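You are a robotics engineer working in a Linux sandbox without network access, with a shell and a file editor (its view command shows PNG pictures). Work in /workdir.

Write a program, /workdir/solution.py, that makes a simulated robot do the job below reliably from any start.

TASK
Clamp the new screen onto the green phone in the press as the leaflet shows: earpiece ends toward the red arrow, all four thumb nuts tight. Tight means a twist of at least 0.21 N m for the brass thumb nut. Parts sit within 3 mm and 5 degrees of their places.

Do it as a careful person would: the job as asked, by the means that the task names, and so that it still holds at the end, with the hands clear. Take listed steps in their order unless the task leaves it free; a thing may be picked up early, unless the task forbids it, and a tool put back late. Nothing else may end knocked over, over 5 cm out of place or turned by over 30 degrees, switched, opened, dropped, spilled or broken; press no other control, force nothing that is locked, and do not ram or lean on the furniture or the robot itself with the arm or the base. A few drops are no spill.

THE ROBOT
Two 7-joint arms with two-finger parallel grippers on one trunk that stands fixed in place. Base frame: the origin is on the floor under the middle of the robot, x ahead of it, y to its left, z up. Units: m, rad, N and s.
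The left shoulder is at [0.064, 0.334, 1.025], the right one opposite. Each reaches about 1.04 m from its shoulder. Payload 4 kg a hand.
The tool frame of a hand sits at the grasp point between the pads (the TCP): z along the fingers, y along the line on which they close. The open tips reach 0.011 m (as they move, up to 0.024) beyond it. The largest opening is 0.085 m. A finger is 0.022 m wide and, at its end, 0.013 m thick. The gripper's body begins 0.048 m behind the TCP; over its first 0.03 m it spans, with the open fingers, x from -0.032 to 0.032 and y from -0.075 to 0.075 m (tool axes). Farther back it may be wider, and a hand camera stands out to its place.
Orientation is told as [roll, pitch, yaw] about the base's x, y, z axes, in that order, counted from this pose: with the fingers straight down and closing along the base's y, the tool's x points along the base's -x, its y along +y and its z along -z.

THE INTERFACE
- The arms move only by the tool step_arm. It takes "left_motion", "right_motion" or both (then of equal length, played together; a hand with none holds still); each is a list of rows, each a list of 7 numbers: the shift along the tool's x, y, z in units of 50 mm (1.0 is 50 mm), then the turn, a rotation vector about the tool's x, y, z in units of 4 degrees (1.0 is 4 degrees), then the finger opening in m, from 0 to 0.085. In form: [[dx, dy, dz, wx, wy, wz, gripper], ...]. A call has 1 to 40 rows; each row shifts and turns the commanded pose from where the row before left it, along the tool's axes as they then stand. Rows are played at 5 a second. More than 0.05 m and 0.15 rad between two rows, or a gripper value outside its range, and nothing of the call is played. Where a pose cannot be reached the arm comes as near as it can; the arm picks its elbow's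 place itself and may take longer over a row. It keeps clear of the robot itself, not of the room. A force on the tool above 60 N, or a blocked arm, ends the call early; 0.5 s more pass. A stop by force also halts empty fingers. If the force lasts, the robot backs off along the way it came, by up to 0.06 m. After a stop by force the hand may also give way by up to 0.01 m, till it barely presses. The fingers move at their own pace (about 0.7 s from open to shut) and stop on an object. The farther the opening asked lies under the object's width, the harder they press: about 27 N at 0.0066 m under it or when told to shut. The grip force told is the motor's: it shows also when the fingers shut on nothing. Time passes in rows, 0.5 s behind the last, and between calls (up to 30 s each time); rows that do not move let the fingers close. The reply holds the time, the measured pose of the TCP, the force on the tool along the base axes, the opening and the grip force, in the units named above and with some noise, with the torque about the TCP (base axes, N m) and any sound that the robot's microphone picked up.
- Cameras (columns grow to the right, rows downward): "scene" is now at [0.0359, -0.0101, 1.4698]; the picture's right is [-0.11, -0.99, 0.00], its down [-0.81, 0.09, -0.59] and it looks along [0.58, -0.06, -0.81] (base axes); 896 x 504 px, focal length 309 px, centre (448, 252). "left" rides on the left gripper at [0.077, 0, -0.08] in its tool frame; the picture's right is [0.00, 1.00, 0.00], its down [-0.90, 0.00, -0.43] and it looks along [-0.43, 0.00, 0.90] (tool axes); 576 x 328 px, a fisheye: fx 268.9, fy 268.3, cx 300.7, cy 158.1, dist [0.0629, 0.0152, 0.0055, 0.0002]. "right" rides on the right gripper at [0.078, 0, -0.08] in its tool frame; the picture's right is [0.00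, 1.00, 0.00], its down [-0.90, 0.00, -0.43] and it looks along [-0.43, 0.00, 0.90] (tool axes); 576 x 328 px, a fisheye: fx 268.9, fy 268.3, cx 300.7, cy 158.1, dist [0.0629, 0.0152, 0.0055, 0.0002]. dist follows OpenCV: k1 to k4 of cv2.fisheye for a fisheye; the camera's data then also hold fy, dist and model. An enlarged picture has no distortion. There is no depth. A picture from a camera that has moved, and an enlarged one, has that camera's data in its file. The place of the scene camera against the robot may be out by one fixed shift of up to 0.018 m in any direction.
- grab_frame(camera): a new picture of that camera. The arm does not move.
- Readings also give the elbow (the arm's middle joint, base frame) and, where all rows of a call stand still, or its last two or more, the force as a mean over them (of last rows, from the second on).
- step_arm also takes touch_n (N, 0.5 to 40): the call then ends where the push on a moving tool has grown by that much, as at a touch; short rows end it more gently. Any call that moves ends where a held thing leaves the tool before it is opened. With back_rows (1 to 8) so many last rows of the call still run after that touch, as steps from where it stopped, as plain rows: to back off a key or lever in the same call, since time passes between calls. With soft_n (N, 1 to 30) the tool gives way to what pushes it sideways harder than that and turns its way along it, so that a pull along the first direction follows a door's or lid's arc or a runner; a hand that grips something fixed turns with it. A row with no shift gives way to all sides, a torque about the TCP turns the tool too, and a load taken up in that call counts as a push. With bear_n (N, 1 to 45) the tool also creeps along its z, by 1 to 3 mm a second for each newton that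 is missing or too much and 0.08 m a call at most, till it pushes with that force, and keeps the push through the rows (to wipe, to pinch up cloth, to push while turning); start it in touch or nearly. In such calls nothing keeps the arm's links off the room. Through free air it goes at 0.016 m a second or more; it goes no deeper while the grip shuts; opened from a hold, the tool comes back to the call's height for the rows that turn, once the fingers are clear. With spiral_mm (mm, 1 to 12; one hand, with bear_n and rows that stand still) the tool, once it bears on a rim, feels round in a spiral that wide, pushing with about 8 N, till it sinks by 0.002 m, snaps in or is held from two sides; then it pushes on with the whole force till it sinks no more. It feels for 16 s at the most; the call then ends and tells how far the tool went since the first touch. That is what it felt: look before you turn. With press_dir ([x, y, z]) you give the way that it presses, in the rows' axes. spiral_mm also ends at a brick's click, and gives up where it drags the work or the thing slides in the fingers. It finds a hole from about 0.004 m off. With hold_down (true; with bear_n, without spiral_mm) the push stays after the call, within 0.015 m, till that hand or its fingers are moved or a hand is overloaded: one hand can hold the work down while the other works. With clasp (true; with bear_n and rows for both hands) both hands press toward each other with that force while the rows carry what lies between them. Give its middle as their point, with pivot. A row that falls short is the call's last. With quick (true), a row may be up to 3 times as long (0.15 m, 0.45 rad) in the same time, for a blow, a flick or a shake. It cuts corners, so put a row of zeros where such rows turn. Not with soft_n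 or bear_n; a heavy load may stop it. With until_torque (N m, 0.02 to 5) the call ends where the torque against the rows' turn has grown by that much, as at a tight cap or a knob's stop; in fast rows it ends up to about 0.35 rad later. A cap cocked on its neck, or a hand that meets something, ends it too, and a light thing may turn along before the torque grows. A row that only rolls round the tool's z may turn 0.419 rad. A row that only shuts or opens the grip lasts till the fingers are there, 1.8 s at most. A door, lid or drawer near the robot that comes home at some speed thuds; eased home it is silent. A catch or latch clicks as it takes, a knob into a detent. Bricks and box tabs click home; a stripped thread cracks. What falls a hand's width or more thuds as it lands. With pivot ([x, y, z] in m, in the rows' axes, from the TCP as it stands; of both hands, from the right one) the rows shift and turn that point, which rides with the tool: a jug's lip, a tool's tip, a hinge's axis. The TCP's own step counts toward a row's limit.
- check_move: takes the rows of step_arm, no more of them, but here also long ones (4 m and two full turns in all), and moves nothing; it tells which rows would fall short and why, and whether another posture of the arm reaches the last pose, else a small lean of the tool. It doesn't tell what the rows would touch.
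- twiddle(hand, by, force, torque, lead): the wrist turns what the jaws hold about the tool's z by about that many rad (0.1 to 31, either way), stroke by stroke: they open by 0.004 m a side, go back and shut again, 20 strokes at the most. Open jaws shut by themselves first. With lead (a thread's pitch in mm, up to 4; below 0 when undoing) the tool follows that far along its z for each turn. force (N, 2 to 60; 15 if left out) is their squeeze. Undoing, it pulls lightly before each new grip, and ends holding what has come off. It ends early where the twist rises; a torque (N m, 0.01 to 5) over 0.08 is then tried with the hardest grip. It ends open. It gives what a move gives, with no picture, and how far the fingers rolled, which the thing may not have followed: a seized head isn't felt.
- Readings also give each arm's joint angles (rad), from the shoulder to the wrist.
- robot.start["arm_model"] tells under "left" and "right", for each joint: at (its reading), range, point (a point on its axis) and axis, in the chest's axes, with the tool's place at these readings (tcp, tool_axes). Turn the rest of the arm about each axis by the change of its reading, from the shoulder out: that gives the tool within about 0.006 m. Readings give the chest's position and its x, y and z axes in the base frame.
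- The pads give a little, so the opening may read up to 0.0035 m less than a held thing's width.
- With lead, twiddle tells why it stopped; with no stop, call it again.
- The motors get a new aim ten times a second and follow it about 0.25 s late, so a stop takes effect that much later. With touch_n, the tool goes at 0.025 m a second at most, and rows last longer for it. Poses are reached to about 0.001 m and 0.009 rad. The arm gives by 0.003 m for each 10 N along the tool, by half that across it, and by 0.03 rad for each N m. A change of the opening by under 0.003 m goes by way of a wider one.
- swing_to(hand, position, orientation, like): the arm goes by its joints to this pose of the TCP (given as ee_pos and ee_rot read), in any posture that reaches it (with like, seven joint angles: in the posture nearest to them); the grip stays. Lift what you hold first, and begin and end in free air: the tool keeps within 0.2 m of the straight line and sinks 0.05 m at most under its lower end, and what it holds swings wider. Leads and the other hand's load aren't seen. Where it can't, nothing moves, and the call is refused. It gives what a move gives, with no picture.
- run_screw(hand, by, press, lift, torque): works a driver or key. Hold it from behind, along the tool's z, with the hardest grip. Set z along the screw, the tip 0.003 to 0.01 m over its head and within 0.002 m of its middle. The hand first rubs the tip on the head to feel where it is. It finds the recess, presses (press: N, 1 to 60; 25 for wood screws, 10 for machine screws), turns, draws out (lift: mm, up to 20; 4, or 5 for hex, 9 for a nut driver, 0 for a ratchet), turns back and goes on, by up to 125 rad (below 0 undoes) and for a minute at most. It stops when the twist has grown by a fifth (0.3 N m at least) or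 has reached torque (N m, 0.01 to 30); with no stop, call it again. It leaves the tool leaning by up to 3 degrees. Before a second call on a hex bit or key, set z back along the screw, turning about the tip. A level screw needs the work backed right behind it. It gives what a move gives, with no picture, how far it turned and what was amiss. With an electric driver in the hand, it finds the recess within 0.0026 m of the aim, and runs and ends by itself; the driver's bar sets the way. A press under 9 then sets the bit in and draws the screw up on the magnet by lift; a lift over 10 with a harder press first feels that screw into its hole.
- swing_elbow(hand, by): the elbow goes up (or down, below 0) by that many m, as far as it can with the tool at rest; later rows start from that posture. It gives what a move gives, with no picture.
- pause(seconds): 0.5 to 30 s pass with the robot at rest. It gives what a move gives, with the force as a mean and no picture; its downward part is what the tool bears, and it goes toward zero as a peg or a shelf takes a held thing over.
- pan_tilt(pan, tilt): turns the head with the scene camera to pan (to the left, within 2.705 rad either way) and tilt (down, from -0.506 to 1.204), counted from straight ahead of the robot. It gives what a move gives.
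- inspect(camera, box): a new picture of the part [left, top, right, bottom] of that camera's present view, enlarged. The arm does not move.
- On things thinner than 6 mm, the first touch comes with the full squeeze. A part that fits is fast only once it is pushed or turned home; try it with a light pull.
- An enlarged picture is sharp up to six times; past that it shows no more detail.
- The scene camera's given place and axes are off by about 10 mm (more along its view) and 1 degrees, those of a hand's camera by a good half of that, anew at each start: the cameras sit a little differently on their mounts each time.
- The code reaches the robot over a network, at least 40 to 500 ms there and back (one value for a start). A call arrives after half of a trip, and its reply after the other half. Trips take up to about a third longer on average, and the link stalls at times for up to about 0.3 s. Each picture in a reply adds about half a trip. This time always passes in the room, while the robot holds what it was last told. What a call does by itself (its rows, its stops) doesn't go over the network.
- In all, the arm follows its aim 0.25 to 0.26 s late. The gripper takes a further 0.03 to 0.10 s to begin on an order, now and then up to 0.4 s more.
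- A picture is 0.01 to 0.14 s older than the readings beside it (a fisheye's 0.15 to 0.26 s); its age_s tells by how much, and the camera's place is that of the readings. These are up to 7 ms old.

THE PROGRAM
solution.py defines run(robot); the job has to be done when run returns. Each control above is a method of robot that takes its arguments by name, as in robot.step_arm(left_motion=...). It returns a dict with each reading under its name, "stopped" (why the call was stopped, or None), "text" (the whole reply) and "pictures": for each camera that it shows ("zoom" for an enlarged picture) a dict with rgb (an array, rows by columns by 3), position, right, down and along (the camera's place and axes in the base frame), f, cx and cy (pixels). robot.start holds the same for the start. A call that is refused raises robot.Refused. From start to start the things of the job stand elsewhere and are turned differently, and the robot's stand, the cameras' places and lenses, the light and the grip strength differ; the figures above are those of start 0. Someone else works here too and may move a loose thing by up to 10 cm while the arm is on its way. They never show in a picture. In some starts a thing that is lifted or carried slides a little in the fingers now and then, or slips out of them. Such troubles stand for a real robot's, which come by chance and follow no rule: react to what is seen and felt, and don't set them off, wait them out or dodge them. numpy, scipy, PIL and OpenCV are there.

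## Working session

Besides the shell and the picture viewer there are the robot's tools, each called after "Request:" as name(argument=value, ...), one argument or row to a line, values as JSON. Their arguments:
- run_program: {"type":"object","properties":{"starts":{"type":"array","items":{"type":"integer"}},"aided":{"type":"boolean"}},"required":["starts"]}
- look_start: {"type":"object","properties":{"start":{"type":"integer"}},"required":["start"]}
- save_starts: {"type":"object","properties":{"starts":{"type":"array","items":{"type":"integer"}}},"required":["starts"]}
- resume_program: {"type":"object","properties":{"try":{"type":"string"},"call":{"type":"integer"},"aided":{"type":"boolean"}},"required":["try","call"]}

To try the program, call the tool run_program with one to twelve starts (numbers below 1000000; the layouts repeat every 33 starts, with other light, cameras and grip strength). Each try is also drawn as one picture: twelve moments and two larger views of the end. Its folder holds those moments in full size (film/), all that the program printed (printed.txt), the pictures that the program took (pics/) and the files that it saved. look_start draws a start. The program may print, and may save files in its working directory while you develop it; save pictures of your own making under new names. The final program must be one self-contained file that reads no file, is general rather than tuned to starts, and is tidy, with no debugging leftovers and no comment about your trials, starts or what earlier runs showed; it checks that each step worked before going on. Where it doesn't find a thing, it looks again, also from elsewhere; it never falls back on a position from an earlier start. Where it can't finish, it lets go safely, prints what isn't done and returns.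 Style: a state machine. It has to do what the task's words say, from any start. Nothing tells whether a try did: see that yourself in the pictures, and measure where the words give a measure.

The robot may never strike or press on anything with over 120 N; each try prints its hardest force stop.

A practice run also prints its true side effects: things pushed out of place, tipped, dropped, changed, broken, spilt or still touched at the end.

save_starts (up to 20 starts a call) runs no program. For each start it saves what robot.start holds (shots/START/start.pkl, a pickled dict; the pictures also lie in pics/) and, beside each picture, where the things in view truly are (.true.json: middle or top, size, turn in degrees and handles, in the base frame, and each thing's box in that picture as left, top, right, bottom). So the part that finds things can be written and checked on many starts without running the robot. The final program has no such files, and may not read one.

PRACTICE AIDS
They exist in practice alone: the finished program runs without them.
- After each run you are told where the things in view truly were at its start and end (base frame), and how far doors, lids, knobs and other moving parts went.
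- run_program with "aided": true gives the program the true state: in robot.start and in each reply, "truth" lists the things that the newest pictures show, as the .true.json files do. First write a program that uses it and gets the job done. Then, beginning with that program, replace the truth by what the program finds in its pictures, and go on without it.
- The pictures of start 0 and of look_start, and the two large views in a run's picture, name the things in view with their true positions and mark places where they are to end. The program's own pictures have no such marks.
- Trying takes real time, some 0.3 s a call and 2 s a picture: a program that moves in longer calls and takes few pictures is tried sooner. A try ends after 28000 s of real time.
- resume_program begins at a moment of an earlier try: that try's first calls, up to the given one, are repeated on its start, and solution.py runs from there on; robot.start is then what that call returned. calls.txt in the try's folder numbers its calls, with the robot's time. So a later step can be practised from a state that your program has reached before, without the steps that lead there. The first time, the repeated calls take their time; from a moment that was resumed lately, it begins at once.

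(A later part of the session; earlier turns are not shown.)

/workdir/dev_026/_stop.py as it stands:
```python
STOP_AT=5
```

```bash
cd /workdir/dev && cat debug.py x_torque.py x_chaos.py _stop.py L; ./L 036_start9 165 235 170
```

```text
# ---------------------------------------------------------------- debugging layer
import pickle, sys, time, base64, zlib
np.set_printoptions(precision=2, suppress=True, linewidth=200)
VIEWS, JOB, CALLS = [], [None], [0]
NAMES = {PAD: 'pad', PHONE: 'green phone', SCREEN: 'new screen', PLATE: 'plate', NUT: 'nut', PHONE_BACK: 'green phone', SCREEN_BACK: 'new screen'}
DEG = np.array([1e3] * 3 + [57.3] * 3)
TRUTH = [[]]
import builtins
LAST = [None]
LOG = open('log.txt', 'w')
def print(*a, **k):
    builtins.print(*a, file=LOG, flush=True)
    if not str(a[0]).startswith(('[', '   ')) and (a[0] != LAST[0]):
        LAST[0] = a[0]; builtins.print('@%d' % CALLS[0], *[str(x)[:110] for x in a], flush=True)
def note(*a): print('   ', *a)
class Spy:
    def __init__(s, robot): s.robot, s.start, s.Refused = robot, robot.start, robot.Refused; s.t = 0
    def __getattr__(s, name):
        f = getattr(s.robot, name)
        def call(**k):
            CALLS[0] += 1
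            try: r = f(**k)
            except s.Refused as e:
                CALLS[0] -= 1; note('REFUSED', name, e); raise
            if r.get('truth'): TRUTH[0] = r['truth']
            s.t = r.get('time_s', s.t)
            if r.get('stopped') and 'as was asked' not in str(r['stopped']): note('STOP', name, r['stopped'])
            for line in r.get('text', '').splitlines():
                if 'sound' in line.lower() or 'heard' in line.lower(): note('SOUND', line[:200])
            return r
        return call
def describe(g):
    if not g: return 'NONE'
    if g.manner == 'pinch': return 'pinch %s x%.0f goal %s' % (g.arm.name[0], g.tool.p[0] * 1e3, g.goal.p * 1e3)
    y, r, p = Rotation.from_matrix(g.tool.R @ DOWNWARD).as_euler('ZXY', degrees=True)
    tip = g.tool.to_outer([0, 0, tip_reach(g.opening - 0.007)]) * 1e3
    return g.manner + ' %s c%.1f y%.0f p%.0f r%.1f x%.0f,%.0f z%.1f o%.0f goal %s' % (g.arm.name[0], g.cost, y, p, r, tip[0], tip[1], tip[2], g.opening * 1e3, g.goal.p * 1e3)
def versus(part):
    things = TRUTH[0]['things'] if isinstance(TRUTH[0], dict) else TRUTH[0]
    c = part.pose.to_outer([0, 0, part.kind.height / 2])
    same = [t for t in things if NAMES[part.kind] in t['name']]
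    s = 'm%.2f %s tilt %.1f' % (part.match, c * 1e3, part.pose.tilt)
    if same:
        t = min(same, key=lambda u: np.linalg.norm(c - u['centre']))
        s += ' | true %s tilt %s yaw %s' % (np.array(t['centre']) * 1e3, t['tilt'], t['yaw'])
    return s
def save_views():
    pickle.dump(VIEWS, open('views.pkl', 'wb'))
def snapshot(job):
    def thing(t): return t and (t.kind.name, t.pose.p, t.pose.R, t.twist, t.inspected)
    b = job.bench
    return dict(press=thing(b.press), rack=thing(b.rack), loose=[thing(t) for t in b.loose], stack=[thing(t) for t in b.stack], wall=b.wall,
                clutter=zlib.compress(b.clutter.astype(np.float16).tobytes()), arm=job.arm.name,
                eyes={a.name: (a.eye.mount.p, a.eye.mount.R, a.eye.gain, a.eye.known) for a in (job.left, job.right)},
                arms={a.name: (a.aim.p, a.aim.R, a.opening) for a in (job.left, job.right)})
def restore(job, s):
    kinds = {k.name: k for k in (PRESS, RACK, PAD, PHONE, SCREEN, PLATE, NUT, *BACKS)}
    def thing(t):
        if not t: return None
        o = Thing(kinds[t[0]], Pose(t[1], t[2]))
        if len(t) > 3: o.twist, o.inspected = t[3:]
        return o
    b = job.bench = Bench(thing(s['press'])); b.press.pin(); b.rack = thing(s['rack']); b.wall = s['wall']
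    b.loose, b.stack = [thing(t) for t in s['loose']], [thing(t) for t in s['stack']]
    b.clutter = np.frombuffer(zlib.decompress(s['clutter']), np.float16).reshape(FINE.shape).astype(float)
    tall = np.abs(b.clutter - 0.28) < 0.001
    b.clutter = np.where(tall & (np.abs(np.maximum.accumulate(b.clutter * ~tall, axis=0)) < 0.1), np.minimum(0.025 + 2.5e-3 * tall.cumsum(axis=0), 0.28), b.clutter)
    for a in (job.left, job.right):
        e = s['eyes'][a.name]; a.eye.mount, a.eye.gain, a.eye.known = Pose(e[0], e[1]), e[2], e[3]
        p, R, a.opening = s['arms'][a.name]; a.aim = Pose(p, R)
    job.arm = getattr(job, s['arm'])
SNAPS = {}
def watch(name, after):
    plain = getattr(Job, name)
    def state(self, *a, **k):
        if name == 'choose':
            SNAPS[CALLS[0]] = snapshot(self); pickle.dump(SNAPS, open('snaps.pkl', 'wb'))
        try: return plain(self, *a, **k)
        finally:
            try: print('[%d %.0fs] %s' % (CALLS[0], self.robot.t, name), after(self), flush=True)
            except Exception as e: print('[%d] %s (%r)' % (CALLS[0], name, e))
    state.__name__ = name
    setattr(Job, name, state)
_enlarge = Arm.enlarge
def enlarge(self, box):
    v = _enlarge(self, box); j = JOB[0]
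    VIEWS.append(('%d %s' % (CALLS[0], j.part.kind.name if j.part else ''), cv2.imencode('.png', v.rgb)[1], v.f, v.centre, v.tool.p, v.tool.R, v.opening))
    return v
Arm.enlarge = enlarge
watch('measure_up', lambda j: '%s yaw %.2f mount %s loose %s' % (j.bench.press.pose.p * 1e3, j.bench.press.pose.yaw, LENS.step_to(j.right.eye.mount) * DEG, ''.join(t.kind.name[:2] for t in j.bench.loose)))
watch('learn_left_eye', lambda j: 'mount %s %s' % (LENS.step_to(j.left.eye.mount) * DEG, j.bench.rack.matches))
watch('survey', lambda j: ' '.join(t.kind.name[:3] for t in j.bench.loose) + ' LOST ' * bool(j.bench.lost) + ' '.join(t.kind.name[:3] for t in j.bench.lost))
watch('choose', lambda j: j.part and j.part.kind.name + ' ' + describe(j.grasp))
watch('approach', lambda j: versus(j.part) + ' ' + describe(j.grasp))
watch('take', lambda j: 'width %.1f force %.0f' % (j.arm.width * 1e3, j.arm.reading('finger_force')))
watch('sight_load', lambda j: 'm%.2f/%.2f off %s slip %s' % (j.part.match, j.bench.press.match, j.grasp.release.step_to(j.part.pose) * DEG, j.grasp.tool.step_to(j.in_hand.inverse()) * DEG))
watch('take_over', lambda j: versus(j.part) + ' width %.1f ' % (j.arm.width * 1e3) + describe(j.grasp))
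watch('lay_flat', lambda j: versus(j.part))
watch('slide', lambda j: '')
watch('start_nut', lambda j: 'caught' if j.in_hand is None else 'NOT CAUGHT')
_check = Job.check
def check(self):
    seat = self.bench.seat(); _sight = self.sight
    def sight(*a):
        try: return _sight(*a)
        finally: print('[%d] check off %s %s' % (CALLS[0], self.part.offset_from(seat) * DEG, versus(self.part)))
    self.sight = sight
    try: return _check(self)
    finally: del self.sight
Job.check = check
_twiddle = Arm.twiddle
def twiddle(self, by, lead, torque):
    j = JOB[0]; before = versus(j.part) + ' press m%.2f' % j.bench.press.match
    t = _twiddle(self, by, lead, torque)
    print('[%d %.0fs] twiddle %.1f tq %.2f -> %.2f rolled %s | %s' % (CALLS[0], j.robot.t, by, torque, t, self.reply.get('fingers rolled'), before), flush=True)
    return t
Arm.twiddle = twiddle
watch('turn_nut', lambda j: versus(j.part))
_travel = Job.travel
def travel(self, goal, then=()):
    try: return _travel(self, goal, then)
    except Setback as e:
        if 'clear way' in str(e): pickle.dump((snapshot(self), self.arm.joints, goal.p, goal.R, [(t.p, t.R) for t in then]), open('noway%d.pkl' % CALLS[0], 'wb'))
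        raise
Job.travel = travel
def make_job(robot):
    resumed = 'RESUME' in globals()
    if resumed:
        robot.start = {**robot.start, **robot.pause(seconds=0.5)}
        start, snap, CALLS[0] = min(pickle.loads(zlib.decompress(base64.b64decode(RESUME))),
            key=lambda r: sum(np.linalg.norm(r[1]['arms'][n][0] - robot.start[n + '_ee_pos']) for n in ('left', 'right')))
        robot.start = {**start, **{k: v for k, v in robot.start.items() if k != 'pictures'}}
        CALLS[0] += 1; pickle.dump(start, open('start.pkl', 'wb'))
    else:
        s = {k: v for k, v in robot.start.items() if k != 'truth'}
        s['pictures'] = {n: {**p, 'rgb': np.zeros((*p['rgb'].shape[:2], 0))} for n, p in s['pictures'].items()}
        pickle.dump(s, open('start.pkl', 'wb'))
    job = JOB[0] = Job(Spy(robot))
    if resumed:
        restore(job, snap)
        def get_ready(): return job.survey if 'SURVEY_FIRST' in globals() else job.choose
        job.get_ready = get_ready
    return job
def run(robot):
    job = make_job(robot)
    if 'STOP_AT' in globals():
        plain = job.choose
        def choose(): return plain() if len(job.bench.stack) < STOP_AT else job.finish
        job.choose = choose
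    try:
        if 'experiment' in globals(): experiment(job)
        else: job.run()
    finally: save_views()


def experiment(job):
    job.run()
    if len(job.bench.stack) < 9: return
    arm = job.right
    def yaw(nut):
        things = TRUTH[0]['things'] if isinstance(TRUTH[0], dict) else TRUTH[0]
        return min((t for t in things if 'nut' in t['name']), key=lambda t: np.linalg.norm(t['centre'] - nut.pose.p))['yaw']
    for nut in job.bench.stack[5:8:2]:
        job.part = nut; job.revisit(); job.sight(nut.pose); s = 'TORQUE %s' % yaw(nut)
        low = Pose(nut.pose.p + (4 * MM + tip_reach(NUT.hold.width)) * UP, facing(180))
        arm.move(low, pace=0.005, touch_n=8)
        for tq in (0.21, 0.25, 0.29, 0.35):
            _twiddle(arm, 1.0, THREAD_LEAD, tq); arm.look(nut.hull()); s += ' | %.2f: %s' % (tq, yaw(nut))
        print(s); job.rise()
    job.travel(PARKING[arm.name])

_carry, DROPPED = Job.carry, set()
RNG = np.random.default_rng(int(time.time() * 1000) % 100000)
def carry(self):
    step, goal = len(self.bench.stack), self.grasp.goal
    if step not in DROPPED and self.bench.is_seat(goal) and RNG.random() < CHANCE[self.part.kind.name]:
        here = self.arm.aim
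        tool = (self.grasp.release @ self.in_hand.inverse()).shifted((self.bench.level + CRUISE - Thing(self.part.kind, goal).base.p[2]) * UP)
        way = tool.step_to(here); d = RNG.uniform(0.01, 0.10)
        try:
            self.travel(tool.nudged(way * min(1, d / np.linalg.norm(way[:2]))).shifted(0.01 * UP))
            DROPPED.add(step)
            self.arm.grip(self.part.kind.hold.width + 0.01); self.arm.play(self.arm.still(5)); self.arm.grip(self.part.kind.hold.width - 0.009)
            self.arm.look(self.bench.press.hull(0.05))
            self.part.pose = goal
            print('DROP %s %.0f' % (self.part.kind.name, d * 1e3), versus(self.part).split('|')[-1])
        except Setback as e: print('no drop', e)
    elif self.bench.is_seat(goal): DROPPED.add(step)
    return _carry(self)
Job.carry = carry
CHANCE = {'pad': 0.5, 'phone': 1, 'screen': 1, 'plate': 1, 'nut': 0.5}

STOP_AT = 5
#!/bin/sh
awk -F'[][ ]' -v a=$2 -v b=$3 '/^\[/{c=$2} c>=a && c<=b' /workdir/runs/$1/log.txt | sed 's/  */ /g; s/\[ /[/g; s/ \]/]/g' | cut -c1-${4:-170}
[166 504s] sight_load m1.00/0.88 off [115.31 115.91 51.96 4.07 -7.36 -44.49] slip [-0.33 0.35 -0.21 -0.98 -0.17 -0.1]
[166 504s] take width 55.6 force 25
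DROP screen 73 true [661. -69. 751.] tilt 167 yaw 33.0
[172 514s] sight_load m1.00/0.88 off [0. 0. 0. 0. 0. 0.] slip [-0.33 0.35 -0.21 -0.98 -0.17 -0.1]
lower: the screen has left the fingers
[181 530s] survey pad pla nut nut nut nut LOST scr
[181 530s] choose screen carry r c0.0 y180 p0 r0.0 x0,0 z-2.0 o63 goal [579.75 -164.71 764.17]
choose: the screen is not in sight
[188 572s] survey scr pad pla nut nut nut LOST nut
[188 572s] choose screen that lies face down carry r c6.0 y-0 p0 r-6.0 x24,-0 z-3.1 o63 goal [510.97 -30.62 751.48]
[193 599s] approach m1.00 [660.72 -69.16 752.09] tilt 13.0 | true [661. -69. 751.] tilt 167 yaw 33.0 carry r c3.1 y-0 p18 r-13.0 x16,-1 z-4.2 o63 goal [510.97 -30.62 751.
[198 611s] sight_load m1.00/0.88 off [149.99 -39.49 58.42 -0.8 -0.6 -57.29] slip [1.36 0.16 2.07 -0.46 -0.31 -0.02]
[198 611s] take width 54.4 force 21
 REFUSED swing_to it found no way there; nothing moved
 REFUSED swing_to it found no way there; nothing moved
[202 627s] take_over m1.00 [661.27 -69.89 817.74] tilt 13.4 | true [520. 48. 911.] tilt 103 yaw 101.0 width 54.4 carry r c3.1 y-0 p18 r-13.0 x16,-1 z-4.2 o63 goal [510.97
take_over: the hands cannot meet
 STOP swing_to stopped (right hand): the held thing left the tool; the commanded pose is now the measured one
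putting the screen that lies face down down where it is: stopped (right hand): the held thing left the tool; the commanded pose is now the measured one
[213 658s] survey scr pad pla nut nut nut nut
[213 658s] choose screen carry r c0.2 y180 p0 r0.0 x0,-0 z-0.6 o63 goal [579.75 -164.71 764.17]
[216 674s] approach m1.00 [438.03 127.13 743.83] tilt 3.4 | true [437. 126. 743.] tilt 3 yaw -71.0 carry r c0.1 y180 p0 r0.0 x0,0 z-0.7 o63 goal [579.75 -164.71 764.17]
[221 687s] sight_load m0.99/0.88 off [-142.01 291.11 46. -3.15 -0.05 19.07] slip [0.04 0.32 1.72 -0.38 -0.16 0.06]
[221 687s] take width 55.3 force 25
[223 690s] sight_load m0.98/0.95 off [-0.6 0.2 43.94 0.06 -0.07 0.08] slip [0.11 0.35 1.78 -0.42 -0.03 0.05]
 STOP step_arm stopped in row 11 (right hand): the held thing left the tool; the commanded pose is now the measured one
[224 695s] sight_load m0.98/0.95 off [-0.6 0.2 43.94 0.06 -0.07 0.08] slip [0.11 0.35 1.78 -0.42 -0.03 0.05]
lower: the screen has left the fingers
[233 712s] survey scr pad pla nut nut nut nut
[233 712s] choose screen carry r c0.1 y180 p0 r0.0 x0,0 z-0.7 o63 goal [579.75 -164.71 764.17]
```

```bash
cd /workdir/runs/036_start9; sed -n 196,208p calls.txt | cut -c1-330; cd /workdir/dev; ./L 036_start13 155 185 170; echo; ./L 036_start15 198 225 170; grep -c lay_flat ../runs/036_*/log.txt
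```

```text
196 607.1 s step_arm
197 611.0 s step_arm
198 611.3 s inspect
199 614.3 s swing_to
200 618.2 s swing_to
201 625.7 s swing_to
202 627.2 s step_arm
203 630.2 s swing_to
204 636.6 s step_arm
205 637.8 s step_arm
206 642.0 s step_arm
207 643.6 s step_arm
208 651.5 s swing_to
[160 457s] survey scr pad pla nut nut nut nut
[160 457s] choose screen drag r c0.0 y-0 p0 r0.0 x-0,0 z3.5 o4 goal [605.13 -65.47 753.01]
[163 498s] approach m0.42 [589.43 -143.41 751.52] tilt 23.6 | true [588. -140. 759.] tilt 33 yaw -103.0 drag r c0.0 y-0 p0 r0.0 x-0,0 z3.5 o4 goal [605.13 -65.47 753.01]
approach: the screen is not where it should be
[171 520s] survey scr pad pla nut nut nut nut
[171 520s] choose screen push r c0.0 y0 p0 r33.7 x-73,5 z-7.9 o4 goal [602.69 -145.01 758.68]
[174 561s] approach m1.00 [588.13 -140.4 759.91] tilt 33.1 | true [588. -140. 759.] tilt 33 yaw -103.0 push r c0.0 y0 p-0 r33.1 x-73,5 z-8.1 o4 goal [602.57 -144.52 758.5
[179 576s] slide 

[203 481s] survey pla nut nut nut nut
[203 481s] choose plate carry r c0.0 y180 p0 r0.0 x0,0 z11.2 o30 goal [580.12 -164.7 772.03]
[206 502s] approach m0.10 [651.31 -266.51 780.77] tilt 24.5 | true [634. -337. 757.] tilt 0 yaw -66.0 carry r c0.0 y180 p0 r0.0 x0,0 z11.2 o30 goal [580.12 -164.7 772.03]
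approach: the plate is not where it should be
[214 518s] survey pla nut nut nut nut
[214 518s] choose plate carry r c0.0 y180 p0 r0.0 x0,0 z11.2 o30 goal [580.12 -164.7 772.03]
[217 528s] approach m0.95 [633.24 -337.27 757.08] tilt 0.2 | true [634. -337. 757.] tilt 0 yaw -66.0 carry r c0.0 y180 p0 r0.0 x0,0 z11.2 o30 goal [580.12 -164.7 772.03]
[222 539s] sight_load m0.98/0.91 off [53. -173.05 36.71 -0.09 0.23 23.26] slip [-0.21 0.07 -0.12 -0.25 -0.08 0.06]
[222 539s] take width 18.0 force 44
[224 543s] sight_load m0.99/0.84 off [-0.09 0.06 30.83 -0.1 0.31 0.07] slip [-0.37 0.04 5.22 -0.08 -0.33 -0.05]
../runs/036_start1/log.txt:0
../runs/036_start13/log.txt:0
../runs/036_start15/log.txt:0
../runs/036_start2/log.txt:0
../runs/036_start5/log.txt:1
../runs/036_start7/log.txt:0
../runs/036_start8/log.txt:0
../runs/036_start9/log.txt:1
```

```bash
cd /workdir/dev && cat 40_survey.py 45_bench.py; cat off.py
```

```text
# ---------------------------------------------------------------- finding things on the bench

class Chart:
    """A level grid over the bench."""
    LOW, HIGH = np.array([0.20, -0.80]), np.array([1.05, 0.40])

    def __init__(self, cell):
        self.cell = cell
        self.x, self.y = (np.arange(low, high, cell) for low, high in zip(self.LOW, self.HIGH))
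        self.shape = len(self.x), len(self.y)

    def points(self, z):
        return corners(self.x, self.y, [z]).reshape(*self.shape, 3)

    def index(self, points):
        cells = np.round((np.asarray(points)[..., :2] - self.LOW) / self.cell).astype(int)
        return np.clip(cells[..., 0], 0, self.shape[0] - 1), np.clip(cells[..., 1], 0, self.shape[1] - 1)

    def region(self, points):
        mask = np.zeros(self.shape, np.uint8)
        cells = (points[:, 1::-1] - self.LOW[::-1]) / self.cell
        cv2.fillConvexPoly(mask, cv2.convexHull(np.round(16 * cells).astype(np.int32)), 1, shift=4)
        return mask > 0


COARSE, FINE = Chart(2.5 * MM), Chart(1 * MM)


def ramp(values, none, full):
    return np.clip((values - none) / (full - none), 0, 1)


def balance(view, level):
    """Sets the camera's gains by the bench, the commonest strong warm colour in the picture."""
    view.eye.gain = np.ones(3)
    colours, seen = view.from_above(COARSE.points(level))
    colours = colours[seen & (colours.min(axis=2) > 15)]
    tints = np.log(colours[:, [0, 2]] / colours[:, 1:2])
    counts, reds, blues = np.histogram2d(*tints.T, bins=80, range=[(-0.8, 0.8), (-1.1, 0.5)])
    counts = cv2.GaussianBlur(counts, (0, 0), 1.0)
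    peaks = np.argwhere((counts == cv2.dilate(counts, np.ones((5, 5)))) & (counts > 0.25 * counts.max()))
    red, blue = min(peaks, key=lambda peak: peak[1] - 0.3 * peak[0])
    bench = np.abs(tints - (reds[red] + 0.01, blues[blue] + 0.01)).max(axis=1) < 0.04
    view.eye.gain = BENCH_COLOUR / np.median(colours[bench], axis=0)


def classify(colours):
    """How much each of these colours looks orange, blue, brass and so on."""
    logs = np.log((colours + 4) / (BENCH_COLOUR + 4)).astype(np.float32)
    red, blue, light = logs[..., 0] - logs[..., 1], logs[..., 2] - logs[..., 1], logs[..., 1]
    grey = ramp(blue, 0.12, 0.24) * ramp(red, -0.5, -0.35) * ramp(red, 0.25, 0.1)
    return {
        "orange": ramp(red, 0.12, 0.26) * ramp(blue, 0.05, -0.1),
        "blue": ramp(red, -0.3, -0.5) * ramp(blue, 0.2, 0.4),
        "green": ramp(red, -0.55, -0.75) * ramp(blue, 0.25, 0.1),
        "red": ramp(red, 0.3, 0.5) * ramp(blue, -0.1, 0.1),
        "brass": ramp(blue, -0.15, -0.45) * ramp(red, 0.6, 0.45),
        "glass": ramp(blue, 0.04, 0.11) * ramp(red, -0.45, -0.3) * ramp(light, -0.7, -0.5),
        "grey": grey,
        "pale": grey * ramp(light, -0.1, 0.15),
        "dark": grey * ramp(light, -0.1, -0.35),
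        "bench": ramp(np.hypot(red, blue), 0.14, 0.09) * ramp(light, -0.9, -0.7),
        "light": light,
    }


def colour_classes(views, level):
    """Maps of the bench for each class of colours."""
    pictures, seen = zip(*(view.from_above(COARSE.points(level + 6 * MM)) for view in views))
    maps = [classify(cv2.blur(colours, (2, 2), anchor=(0, 0))) for colours in pictures]
    classes = {"seen": np.any(seen, axis=0)}
    for name in maps[0]:
        layers = np.array([layer[name] for layer in maps]) * seen
        mean = layers.sum(axis=0) / np.maximum(np.sum(seen, axis=0), 1)
        classes[name] = (layers.max(axis=0) if name in ("brass", "bench") else mean).astype(np.float32)
    return classes


def likely_places(kind, classes, level, count):
    """The best few (likeness, pose) for this kind of thing."""
    reach = int(np.hypot(*kind.half) / COARSE.cell) + 12
    offsets = corners(*[np.arange(-reach, reach + 1) * COARSE.cell] * 2, [0]).reshape(2 * reach + 1, -1, 3)
    yaws = np.arange(0, max(kind.alike, 1), 7.5)
    likeness = np.zeros((len(yaws), *COARSE.shape), np.float32)
    for layer, yaw in zip(likeness, yaws):
        inner, kernels = offsets @ turn("z", yaw), {}
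        for colour, weight, x, y, half_x, half_y, rim in kind.patches:
            beyond = np.maximum(np.abs(inner[..., 0] - x) - half_x, np.abs(inner[..., 1] - y) - half_y)
            patch = ramp(beyond - rim, 1 * MM, -1 * MM) - (rim > 0) * ramp(beyond, 1 * MM, -1 * MM)
            kernels[colour] = kernels.get(colour, 0) + weight * patch / patch.sum()
        for colour, kernel in kernels.items():
            layer += cv2.filter2D(classes[colour], -1, kernel.astype(np.float32), borderType=cv2.BORDER_CONSTANT)
    best, places = likeness.max(axis=0), []
    for _ in range(count):
        i, j = np.unravel_index(best.argmax(), best.shape)
        pose = Pose([COARSE.x[i], COARSE.y[j], level], turn("z", yaws[likeness[:, i, j].argmax()]))
        places.append((float(best[i, j]), pose))
        cv2.circle(best, (int(j), int(i)), int(1.5 * kind.half[1] / COARSE.cell), -1.0, -1)
    return places


def identify(kind, pose, views, covers=(), lift=None):
    """The thing of this kind near this pose, lying whichever way round and on whichever edge suits the pictures best."""
    views = [view for view in views if view.shows(Thing(kind, pose).footprint()).mean() > 0.7]
    best = Thing(kind, pose)
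    for cant in (0, 15, -15) if kind.slab else (0,):
        if not views or best.match > 0.85 or cant and best.match < 0.45:
            break
        for yaw in (0, 180) if kind.alike == 360 else (0,):
            thing = Thing(kind, pose)
            thing.expect(Pose(pose.p, pose.R @ turn("x", cant) @ turn("z", yaw)), lift=lift)
            thing.covers = [cover for cover in covers if cover.pose.p[2] > pose.p[2]]
            fit([thing], views, np.array([8, 8, 6, 6, 4, 4, 3, 3, 2, 2]) * MM, loose_views=False)
            thing.covers = []
            best = max(best, thing, key=lambda thing: thing.match)
    return best


def identify_upright(thing, view):
    """The same for a slab that is held up before the camera: it is fitted as though the hand were pointing down."""
    level = Pose(R=DOWNWARD) @ view.tool.inverse()
    view.tool = level @ view.tool
    thing = identify(thing.kind, level @ thing.pose, [view], lift=1 * MM)
    fit([thing], [view], CLOSE_FIT[4:], loose_views=False)
    thing.pose = level.inverse() @ thing.pose
    return thing


def best_view(pose, views):
    """The view that is near this pose and sees its top squarely."""
    return max(views, key=lambda view: pose.R[:, 2] @ unit(view.camera.p - pose.p) - np.linalg.norm(view.camera.p - pose.p))


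def has_its_colours(thing, views):
    """Whether the thing's top looks as it should; an outline alone does not tell a plain back from other slabs."""
    view, likeness = best_view(thing.pose, views), 0.0
    for colour, weight, x, y, half_x, half_y, rim in thing.kind.patches:
        patch = corners(x + np.linspace(-half_x, half_x, 13), y + np.linspace(-half_y, half_y, 7), [thing.kind.height])
        likeness += (not rim) * weight * classify(view.from_above(thing.pose.to_outer(patch)[None])[0])[colour].mean()
    return likeness > 0.4


def rummage(kind, near, views):
    """The thing of this kind round this point on the bench, even if it has fallen on others and lies high or askew."""
    leans = [(0, 0), (22, 0), (-22, 0), (0, 25), (0, -25)] + [(0, 45), (0, -45), (0, 65), (0, -65)] * kind.slab
    groups = [[Pose(near, turn("ZYX", (yaw, *lean))) for yaw in np.arange(0, 180, 7.5)] for lean in leans]
    best = Thing(kind, Pose(near))
    for poses in [nut_poses(near + NUT_MIDDLE)] if kind is NUT else groups:
        leads = [Thing(kind, pose) for pose in poses]
        view = best_view(Pose(near), views)
        leads.sort(key=lambda lead: -search(lead, best_view(lead.pose, views) if kind.slab else view,
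                                            0.02 + kind.half[0], lifts=(0.005, 0.022, 0.04)))
        found = [identify(kind, lead.pose, views, lift=0.02) for lead in leads[:4 if kind is NUT else 2]]
        best = max([best, *found], key=lambda thing: thing.match)
        if best.match > 0.88:
            break
    return best


def fixture_in(view, kind, near):
    """The press or the rack as one picture alone shows it, with the camera where it is now believed to sit."""
    fixture = Thing(kind, near)
    search(fixture, view, 35 * MM, lifts=np.arange(-24, 25, 4) * MM, yaws=(-2, -1, 0, 1, 2))
    fixture.expect(fixture.pose, lift=0.02, lean=0.02)
    fit([fixture], [view], CLOSE_FIT[2:], loose_views=False)
    return fixture


def calibrate(fixture, views):
    """Finds the camera's mount, and the fixture as far as it is in doubt, from several pictures of it."""
    eye = views[0].eye
    sightings = [(view, fixture_in(view, fixture.kind, fixture.pose)) for view in views]
    sightings = [(view.tool, view.camera.inverse() @ seen.pose) for view, seen in sightings if seen.match > 0.5]
    if len(sightings) < 2:
        return False

    def misfit(x):
        mount, pose = LENS.nudged(x[:6]), fixture.expected.nudged(x[6:] * fixture.doubt)
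        gaps = [pose.step_to(tool @ mount @ seen) / ([MM] * 3 + [0.01] * 3) for tool, seen in sightings]
        return np.concatenate([*gaps, x[:6] / MOUNT_DOUBT, x[6:]])

    x = least_squares(misfit, np.zeros(12), loss="soft_l1").x
    eye.mount, fixture.pose = LENS.nudged(x[:6]), fixture.expected.nudged(x[6:] * fixture.doubt)
    fit([fixture], views, np.array([3, 2, 2, 1.5, 1, 1, 1]) * MM, loose_mount=True)
    return np.sum(fixture.matches > 0.55) >= max(2, len(views) - 1)

# ---------------------------------------------------------------- what is known of the bench

LEAFLET_ORDER = [PAD, PHONE, SCREEN, PAD, PLATE, NUT, NUT, NUT, NUT]
RISE = {PAD: 5 * MM, PHONE: 7 * MM, SCREEN: 3.2 * MM, PLATE: 7 * MM}    # from a part's seat to the next one's
ROOMY = 10                  # mm that the hand, but for its fingers, keeps from things
LEAFLET_SLOPE = 2.5         # a leaflet leans back at least this much: rise over run
NUT_SEAT = PRESS_FLOOR + sum(RISE[kind] for kind in LEAFLET_ORDER if kind is not NUT)


class Relief:
    """The heights of all that stands on the bench, for testing where a hand can be."""

    def __init__(self, bench, without=()):
        self.heights = (bench.level + bench.clutter).astype(np.float32)
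        for thing in bench.things():
            if thing in without:
                continue
            if thing.kind is NUT:
                self.add_face(thing.hull(0.5 * MM), UP)
                continue
            for x, y, half_x, half_y, top in thing.kind.blocks:
                block = corners((x - half_x, x + half_x), (y - half_y, y + half_y), (0, top))
                self.add_face(thing.pose.to_outer(block), thing.pose.R[:, 2])
        self.widened = {}

    def add_face(self, points, normal):
        """Raises the heights under these points to the plane through the highest of them."""
        i, j = np.nonzero(FINE.region(points))
        x, y, z = points[points[:, 2].argmax()]
        plane = z - ((FINE.x[i] - x) * normal[0] + (FINE.y[j] - y) * normal[1]) / max(normal[2], 0.01)
        self.heights[i, j] = np.maximum(self.heights[i, j], np.minimum(plane, z))

    def under(self, points):
        return self.heights[FINE.index(points)]

    def depth(self, points, margin=1):
        """How deep the deepest of these points lies in things made `margin` mm wider (below 0: how clear)."""
        if margin not in self.widened:
            disc = cv2.getStructuringElement(cv2.MORPH_ELLIPSE, (2 * margin + 1, 2 * margin + 1))
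            self.widened[margin] = cv2.dilate(self.heights, disc)
        return np.max(self.widened[margin][FINE.index(points)] - points[..., 2], axis=-1)

    def admits(self, points):
        """Whether these points of a hand keep well clear of everything."""
        return self.depth(points, ROOMY) < -4 * MM

    def flat_spots(self, half_x, half_y):
        """The middles of all level patches of this size."""
        window = np.ones((2 * int(half_x / FINE.cell) + 1, 2 * int(half_y / FINE.cell) + 1))
        top, bottom = cv2.dilate(self.heights, window), cv2.erode(self.heights, window)
        i, j = 5 * np.array(np.nonzero(((top - bottom < 0.5 * MM) & (top > 0.0) & (top < 2.0))[::5, ::5]))
        return np.c_[FINE.x[i], FINE.y[j], top[i, j]]


class Bench:
    """The press, the rack, the loose parts, those already put in, and all else that is in the way."""

    def __init__(self, press):
        self.press, self.rack = press, None
        self.loose, self.stack = [], []
        self.lost = []          # loose parts that are no longer where they were last known to be
        self.wall = -np.inf
        self.margin = 1         # mm that the fingers keep from other things; more once they have met one
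        self.tried = []         # tool poses from which a part has been slid, or could not be taken
        self.clutter = np.zeros(FINE.shape)

    @property
    def level(self):
        return self.press.pose.p[2]

    def things(self):
        return [self.press, *filter(None, [self.rack]), *self.stack, *self.loose]

    def seat(self):
        """Where the next part of the leaflet belongs; for a nut, where it meets its stud."""
        kind = LEAFLET_ORDER[len(self.stack)]
        if kind is SCREEN:
            return self.stack[-1].pose @ Pose(RISE[PHONE] * UP)
        if kind is NUT:
            return self.press.pose @ Pose([*STUDS[sum(part.kind is NUT for part in self.stack)], STUD_TOP])
        return self.press.pose @ Pose((PRESS_FLOOR + sum(RISE[part.kind] for part in self.stack)) * UP)

    def is_seat(self, pose):
        return np.linalg.norm(pose.p - self.seat().p) < MM

    def settle(self, part):
        """Sets the part right down on what is under it, which tells its height better than a picture does."""
        sunk = Relief(self, without=[part]).depth(part.footprint(margin=-1 * MM, spacing=0.002), 0)
        part.pose = part.pose.shifted(sunk * (abs(sunk) < 3 * MM) * UP)

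    def in_the_way(self, part):
        """The loose parts that lie on this one, or where it and the fingers are to go."""
        room = {PLATE: (0.073, 0.063), NUT: (0.0, 0.0)}.get(part.kind, (0.066, 0.048))

        def overlaps(other, pose, half):
            return np.any(np.all(np.abs(pose.to_inner(other.footprint(spacing=0.004))[:, :2]) < half, axis=1))

        return [other for other in self.loose if other is not part and (
            overlaps(other, self.press.pose, room)
            or overlaps(other, part.base, part.kind.half - 3 * MM) and other.base.p[2] > part.base.p[2] + MM)]

    def survey(self, views):
        classes = colour_classes(views, self.level)
        if not self.rack:
            likeness, pose = likely_places(RACK, classes, self.level, 1)[0]
            self.rack = identify(RACK, pose, views) if likeness > RACK.likely else None
        earlier = self.lost + self.loose
        self.loose, self.lost, self.clutter = [], [], np.zeros(FINE.shape)
        wanted = LEAFLET_ORDER[len(self.stack):]
        for kind in dict.fromkeys(wanted):
            traces = [thing for thing in earlier if thing.kind.face_up is kind]
            if not self.find(kind, wanted.count(kind), [trace.pose for trace in traces], classes, views):
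                self.lost += [trace for trace in traces if self.is_new(trace)]
        self.chart_clutter(classes)
        for part in self.loose:
            self.settle(part)

    def is_new(self, thing):
        return all(np.linalg.norm((thing.base.p - other.base.p) * (1, 1, thing.kind.slab)) > 0.012
                   for other in self.stack + self.loose if other.kind is thing.kind)

    def leads(self, kind, classes):
        """Poses in which the colours of the bench suit this kind of part."""
        relief = Relief(self)
        places = likely_places(kind, classes, self.level, 3 * LEAFLET_ORDER.count(kind.face_up))
        return [Pose([*pose.p[:2], np.median(relief.under(Thing(kind, pose).footprint())) + 0.02 * kind.lean], pose.R)
                for likeness, pose in places if likeness > kind.likely]

    def find(self, wanted, count, traces, classes, views):
        """Looks for so many more loose parts, where some were before and where the colours suit. Tells if it did."""
        seat = [self.seat()] * (wanted is LEAFLET_ORDER[len(self.stack)])
        leads = [(kind, lead) for kind in (wanted, *BACKS) if kind.face_up is wanted
                 for lead in traces + self.leads(kind, classes) + seat]
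        for thorough in (False, True):
            for kind, lead in leads:
                if count and self.is_new(Thing(kind, lead)):
                    thing = (rummage(kind, np.r_[lead.p[:2], self.level], views) if thorough
                             else identify(kind, lead, views, self.loose))
                    if thing.match > kind.sure and self.is_new(thing) and (kind is wanted or has_its_colours(thing, views)):
                        self.loose.append(thing)
                        count -= 1
        return count == 0

    def chart_clutter(self, classes):
        """Finds the side wall, the bench's near edge, the leaflets at the back and whatever else lies about."""
        row, column = COARSE.index(self.press.pose.p)
        across = np.median(classes["light"][row - 50:row + 70], axis=0)
        crease = cv2.blur(across[None], (17, 1))[0] - across
        seen = cv2.erode(classes["seen"][row].astype(np.uint8)[None], np.ones((1, 21)))[0]
        crease = (crease * seen)[:column - 45]
        self.wall = COARSE.y[crease.argmax()] if crease.max() > 0.08 else -np.inf
        bare = classes["bench"] * ramp(classes["light"], -0.5, -0.2)
        along = bare[:row - 35, COARSE.y > self.wall].mean(axis=1)
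        edge = COARSE.x[2 + np.argmax(along[4:] - along[:-4])]

        odd = classes["bench"] < 0.3
        odd[(COARSE.x < edge + 0.01)[:, None] | (COARSE.y < self.wall + 0.02)] = False
        for thing in self.things():
            odd[COARSE.region(thing.hull(margin=0.008 + 0.2 * thing.kind.height))] = False
        odd = cv2.morphologyEx(odd.astype(np.uint8), cv2.MORPH_OPEN, np.ones((6, 6)))
        behind = (COARSE.x - COARSE.x[row])[:, None] * classes["seen"] * odd
        labels = cv2.connectedComponents((behind > 0.12).astype(np.uint8))[1]
        leaflets = np.logical_or.accumulate(np.isin(labels, labels[behind > 0.26]), axis=0)
        heights = np.minimum(0.025 * (odd | leaflets) + LEAFLET_SLOPE * COARSE.cell * leaflets.cumsum(axis=0), 0.28)
        self.clutter = heights[COARSE.index(FINE.points(0))]
        self.clutter[FINE.x < edge] = -2.0
        self.clutter[:, FINE.y < self.wall] = 2.0
"""offline replay helpers"""
from lib import *
import zlib
_src=open('/workdir/dev/debug.py').read()
def _grab(name):
    i=_src.index('def '+name+'('); j=i+1
    lines=_src[i:].split('\n'); out=[lines[0]]
    for l in lines[1:]:
        if l and not l.startswith(' '): break
        out.append(l)
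    exec('\n'.join(out),globals())
for n in ('restore','describe'): _grab(n)
DEG = np.array([1e3] * 3 + [57.3] * 3)
class Fake:
    Refused=RuntimeError
    def __init__(s,start): s.start=start
def job_at(run,call=None,orig=None):
    d='/workdir/runs/'+run
    snaps=pickle.load(open(d+'/snaps.pkl','rb'))
    start=pickle.load(open(('/workdir/runs/'+orig if orig else d)+'/start.pkl','rb'))
    j=Job(Fake(start)); restore(j,snaps[call or min(snaps)])
    for a in (j.left,j.right):
        a.reply=dict(a.reply); q=a.chain.posture([a.aim])
        if q is not None: a.reply[a.name+'_joint angles']=q
    return j
def views_of(run,j):
    return load('/workdir/runs/'+run+'/views.pkl',j.right.eye)
def relief_im(b,z=1.3):
    r=Relief(b); h=np.clip((r.heights-b.level)/0.05,-0.2,1)
    im=cv2.applyColorMap(((h+0.2)/1.2*255).astype(np.uint8),cv2.COLORMAP_JET)[::-1,::-1,::-1]
    return np.ascontiguousarray(im)
def noway(run,call):
    snap,q,p,R,then=pickle.load(open('/workdir/runs/%s/noway%d.pkl'%(run,call),'rb'))
    j=job_at(run); restore(j,snap); j.arm.reply=dict(j.arm.reply); j.arm.reply[j.arm.name+'_joint angles']=q
    return j,Pose(p,R),[Pose(*t) for t in then]
```

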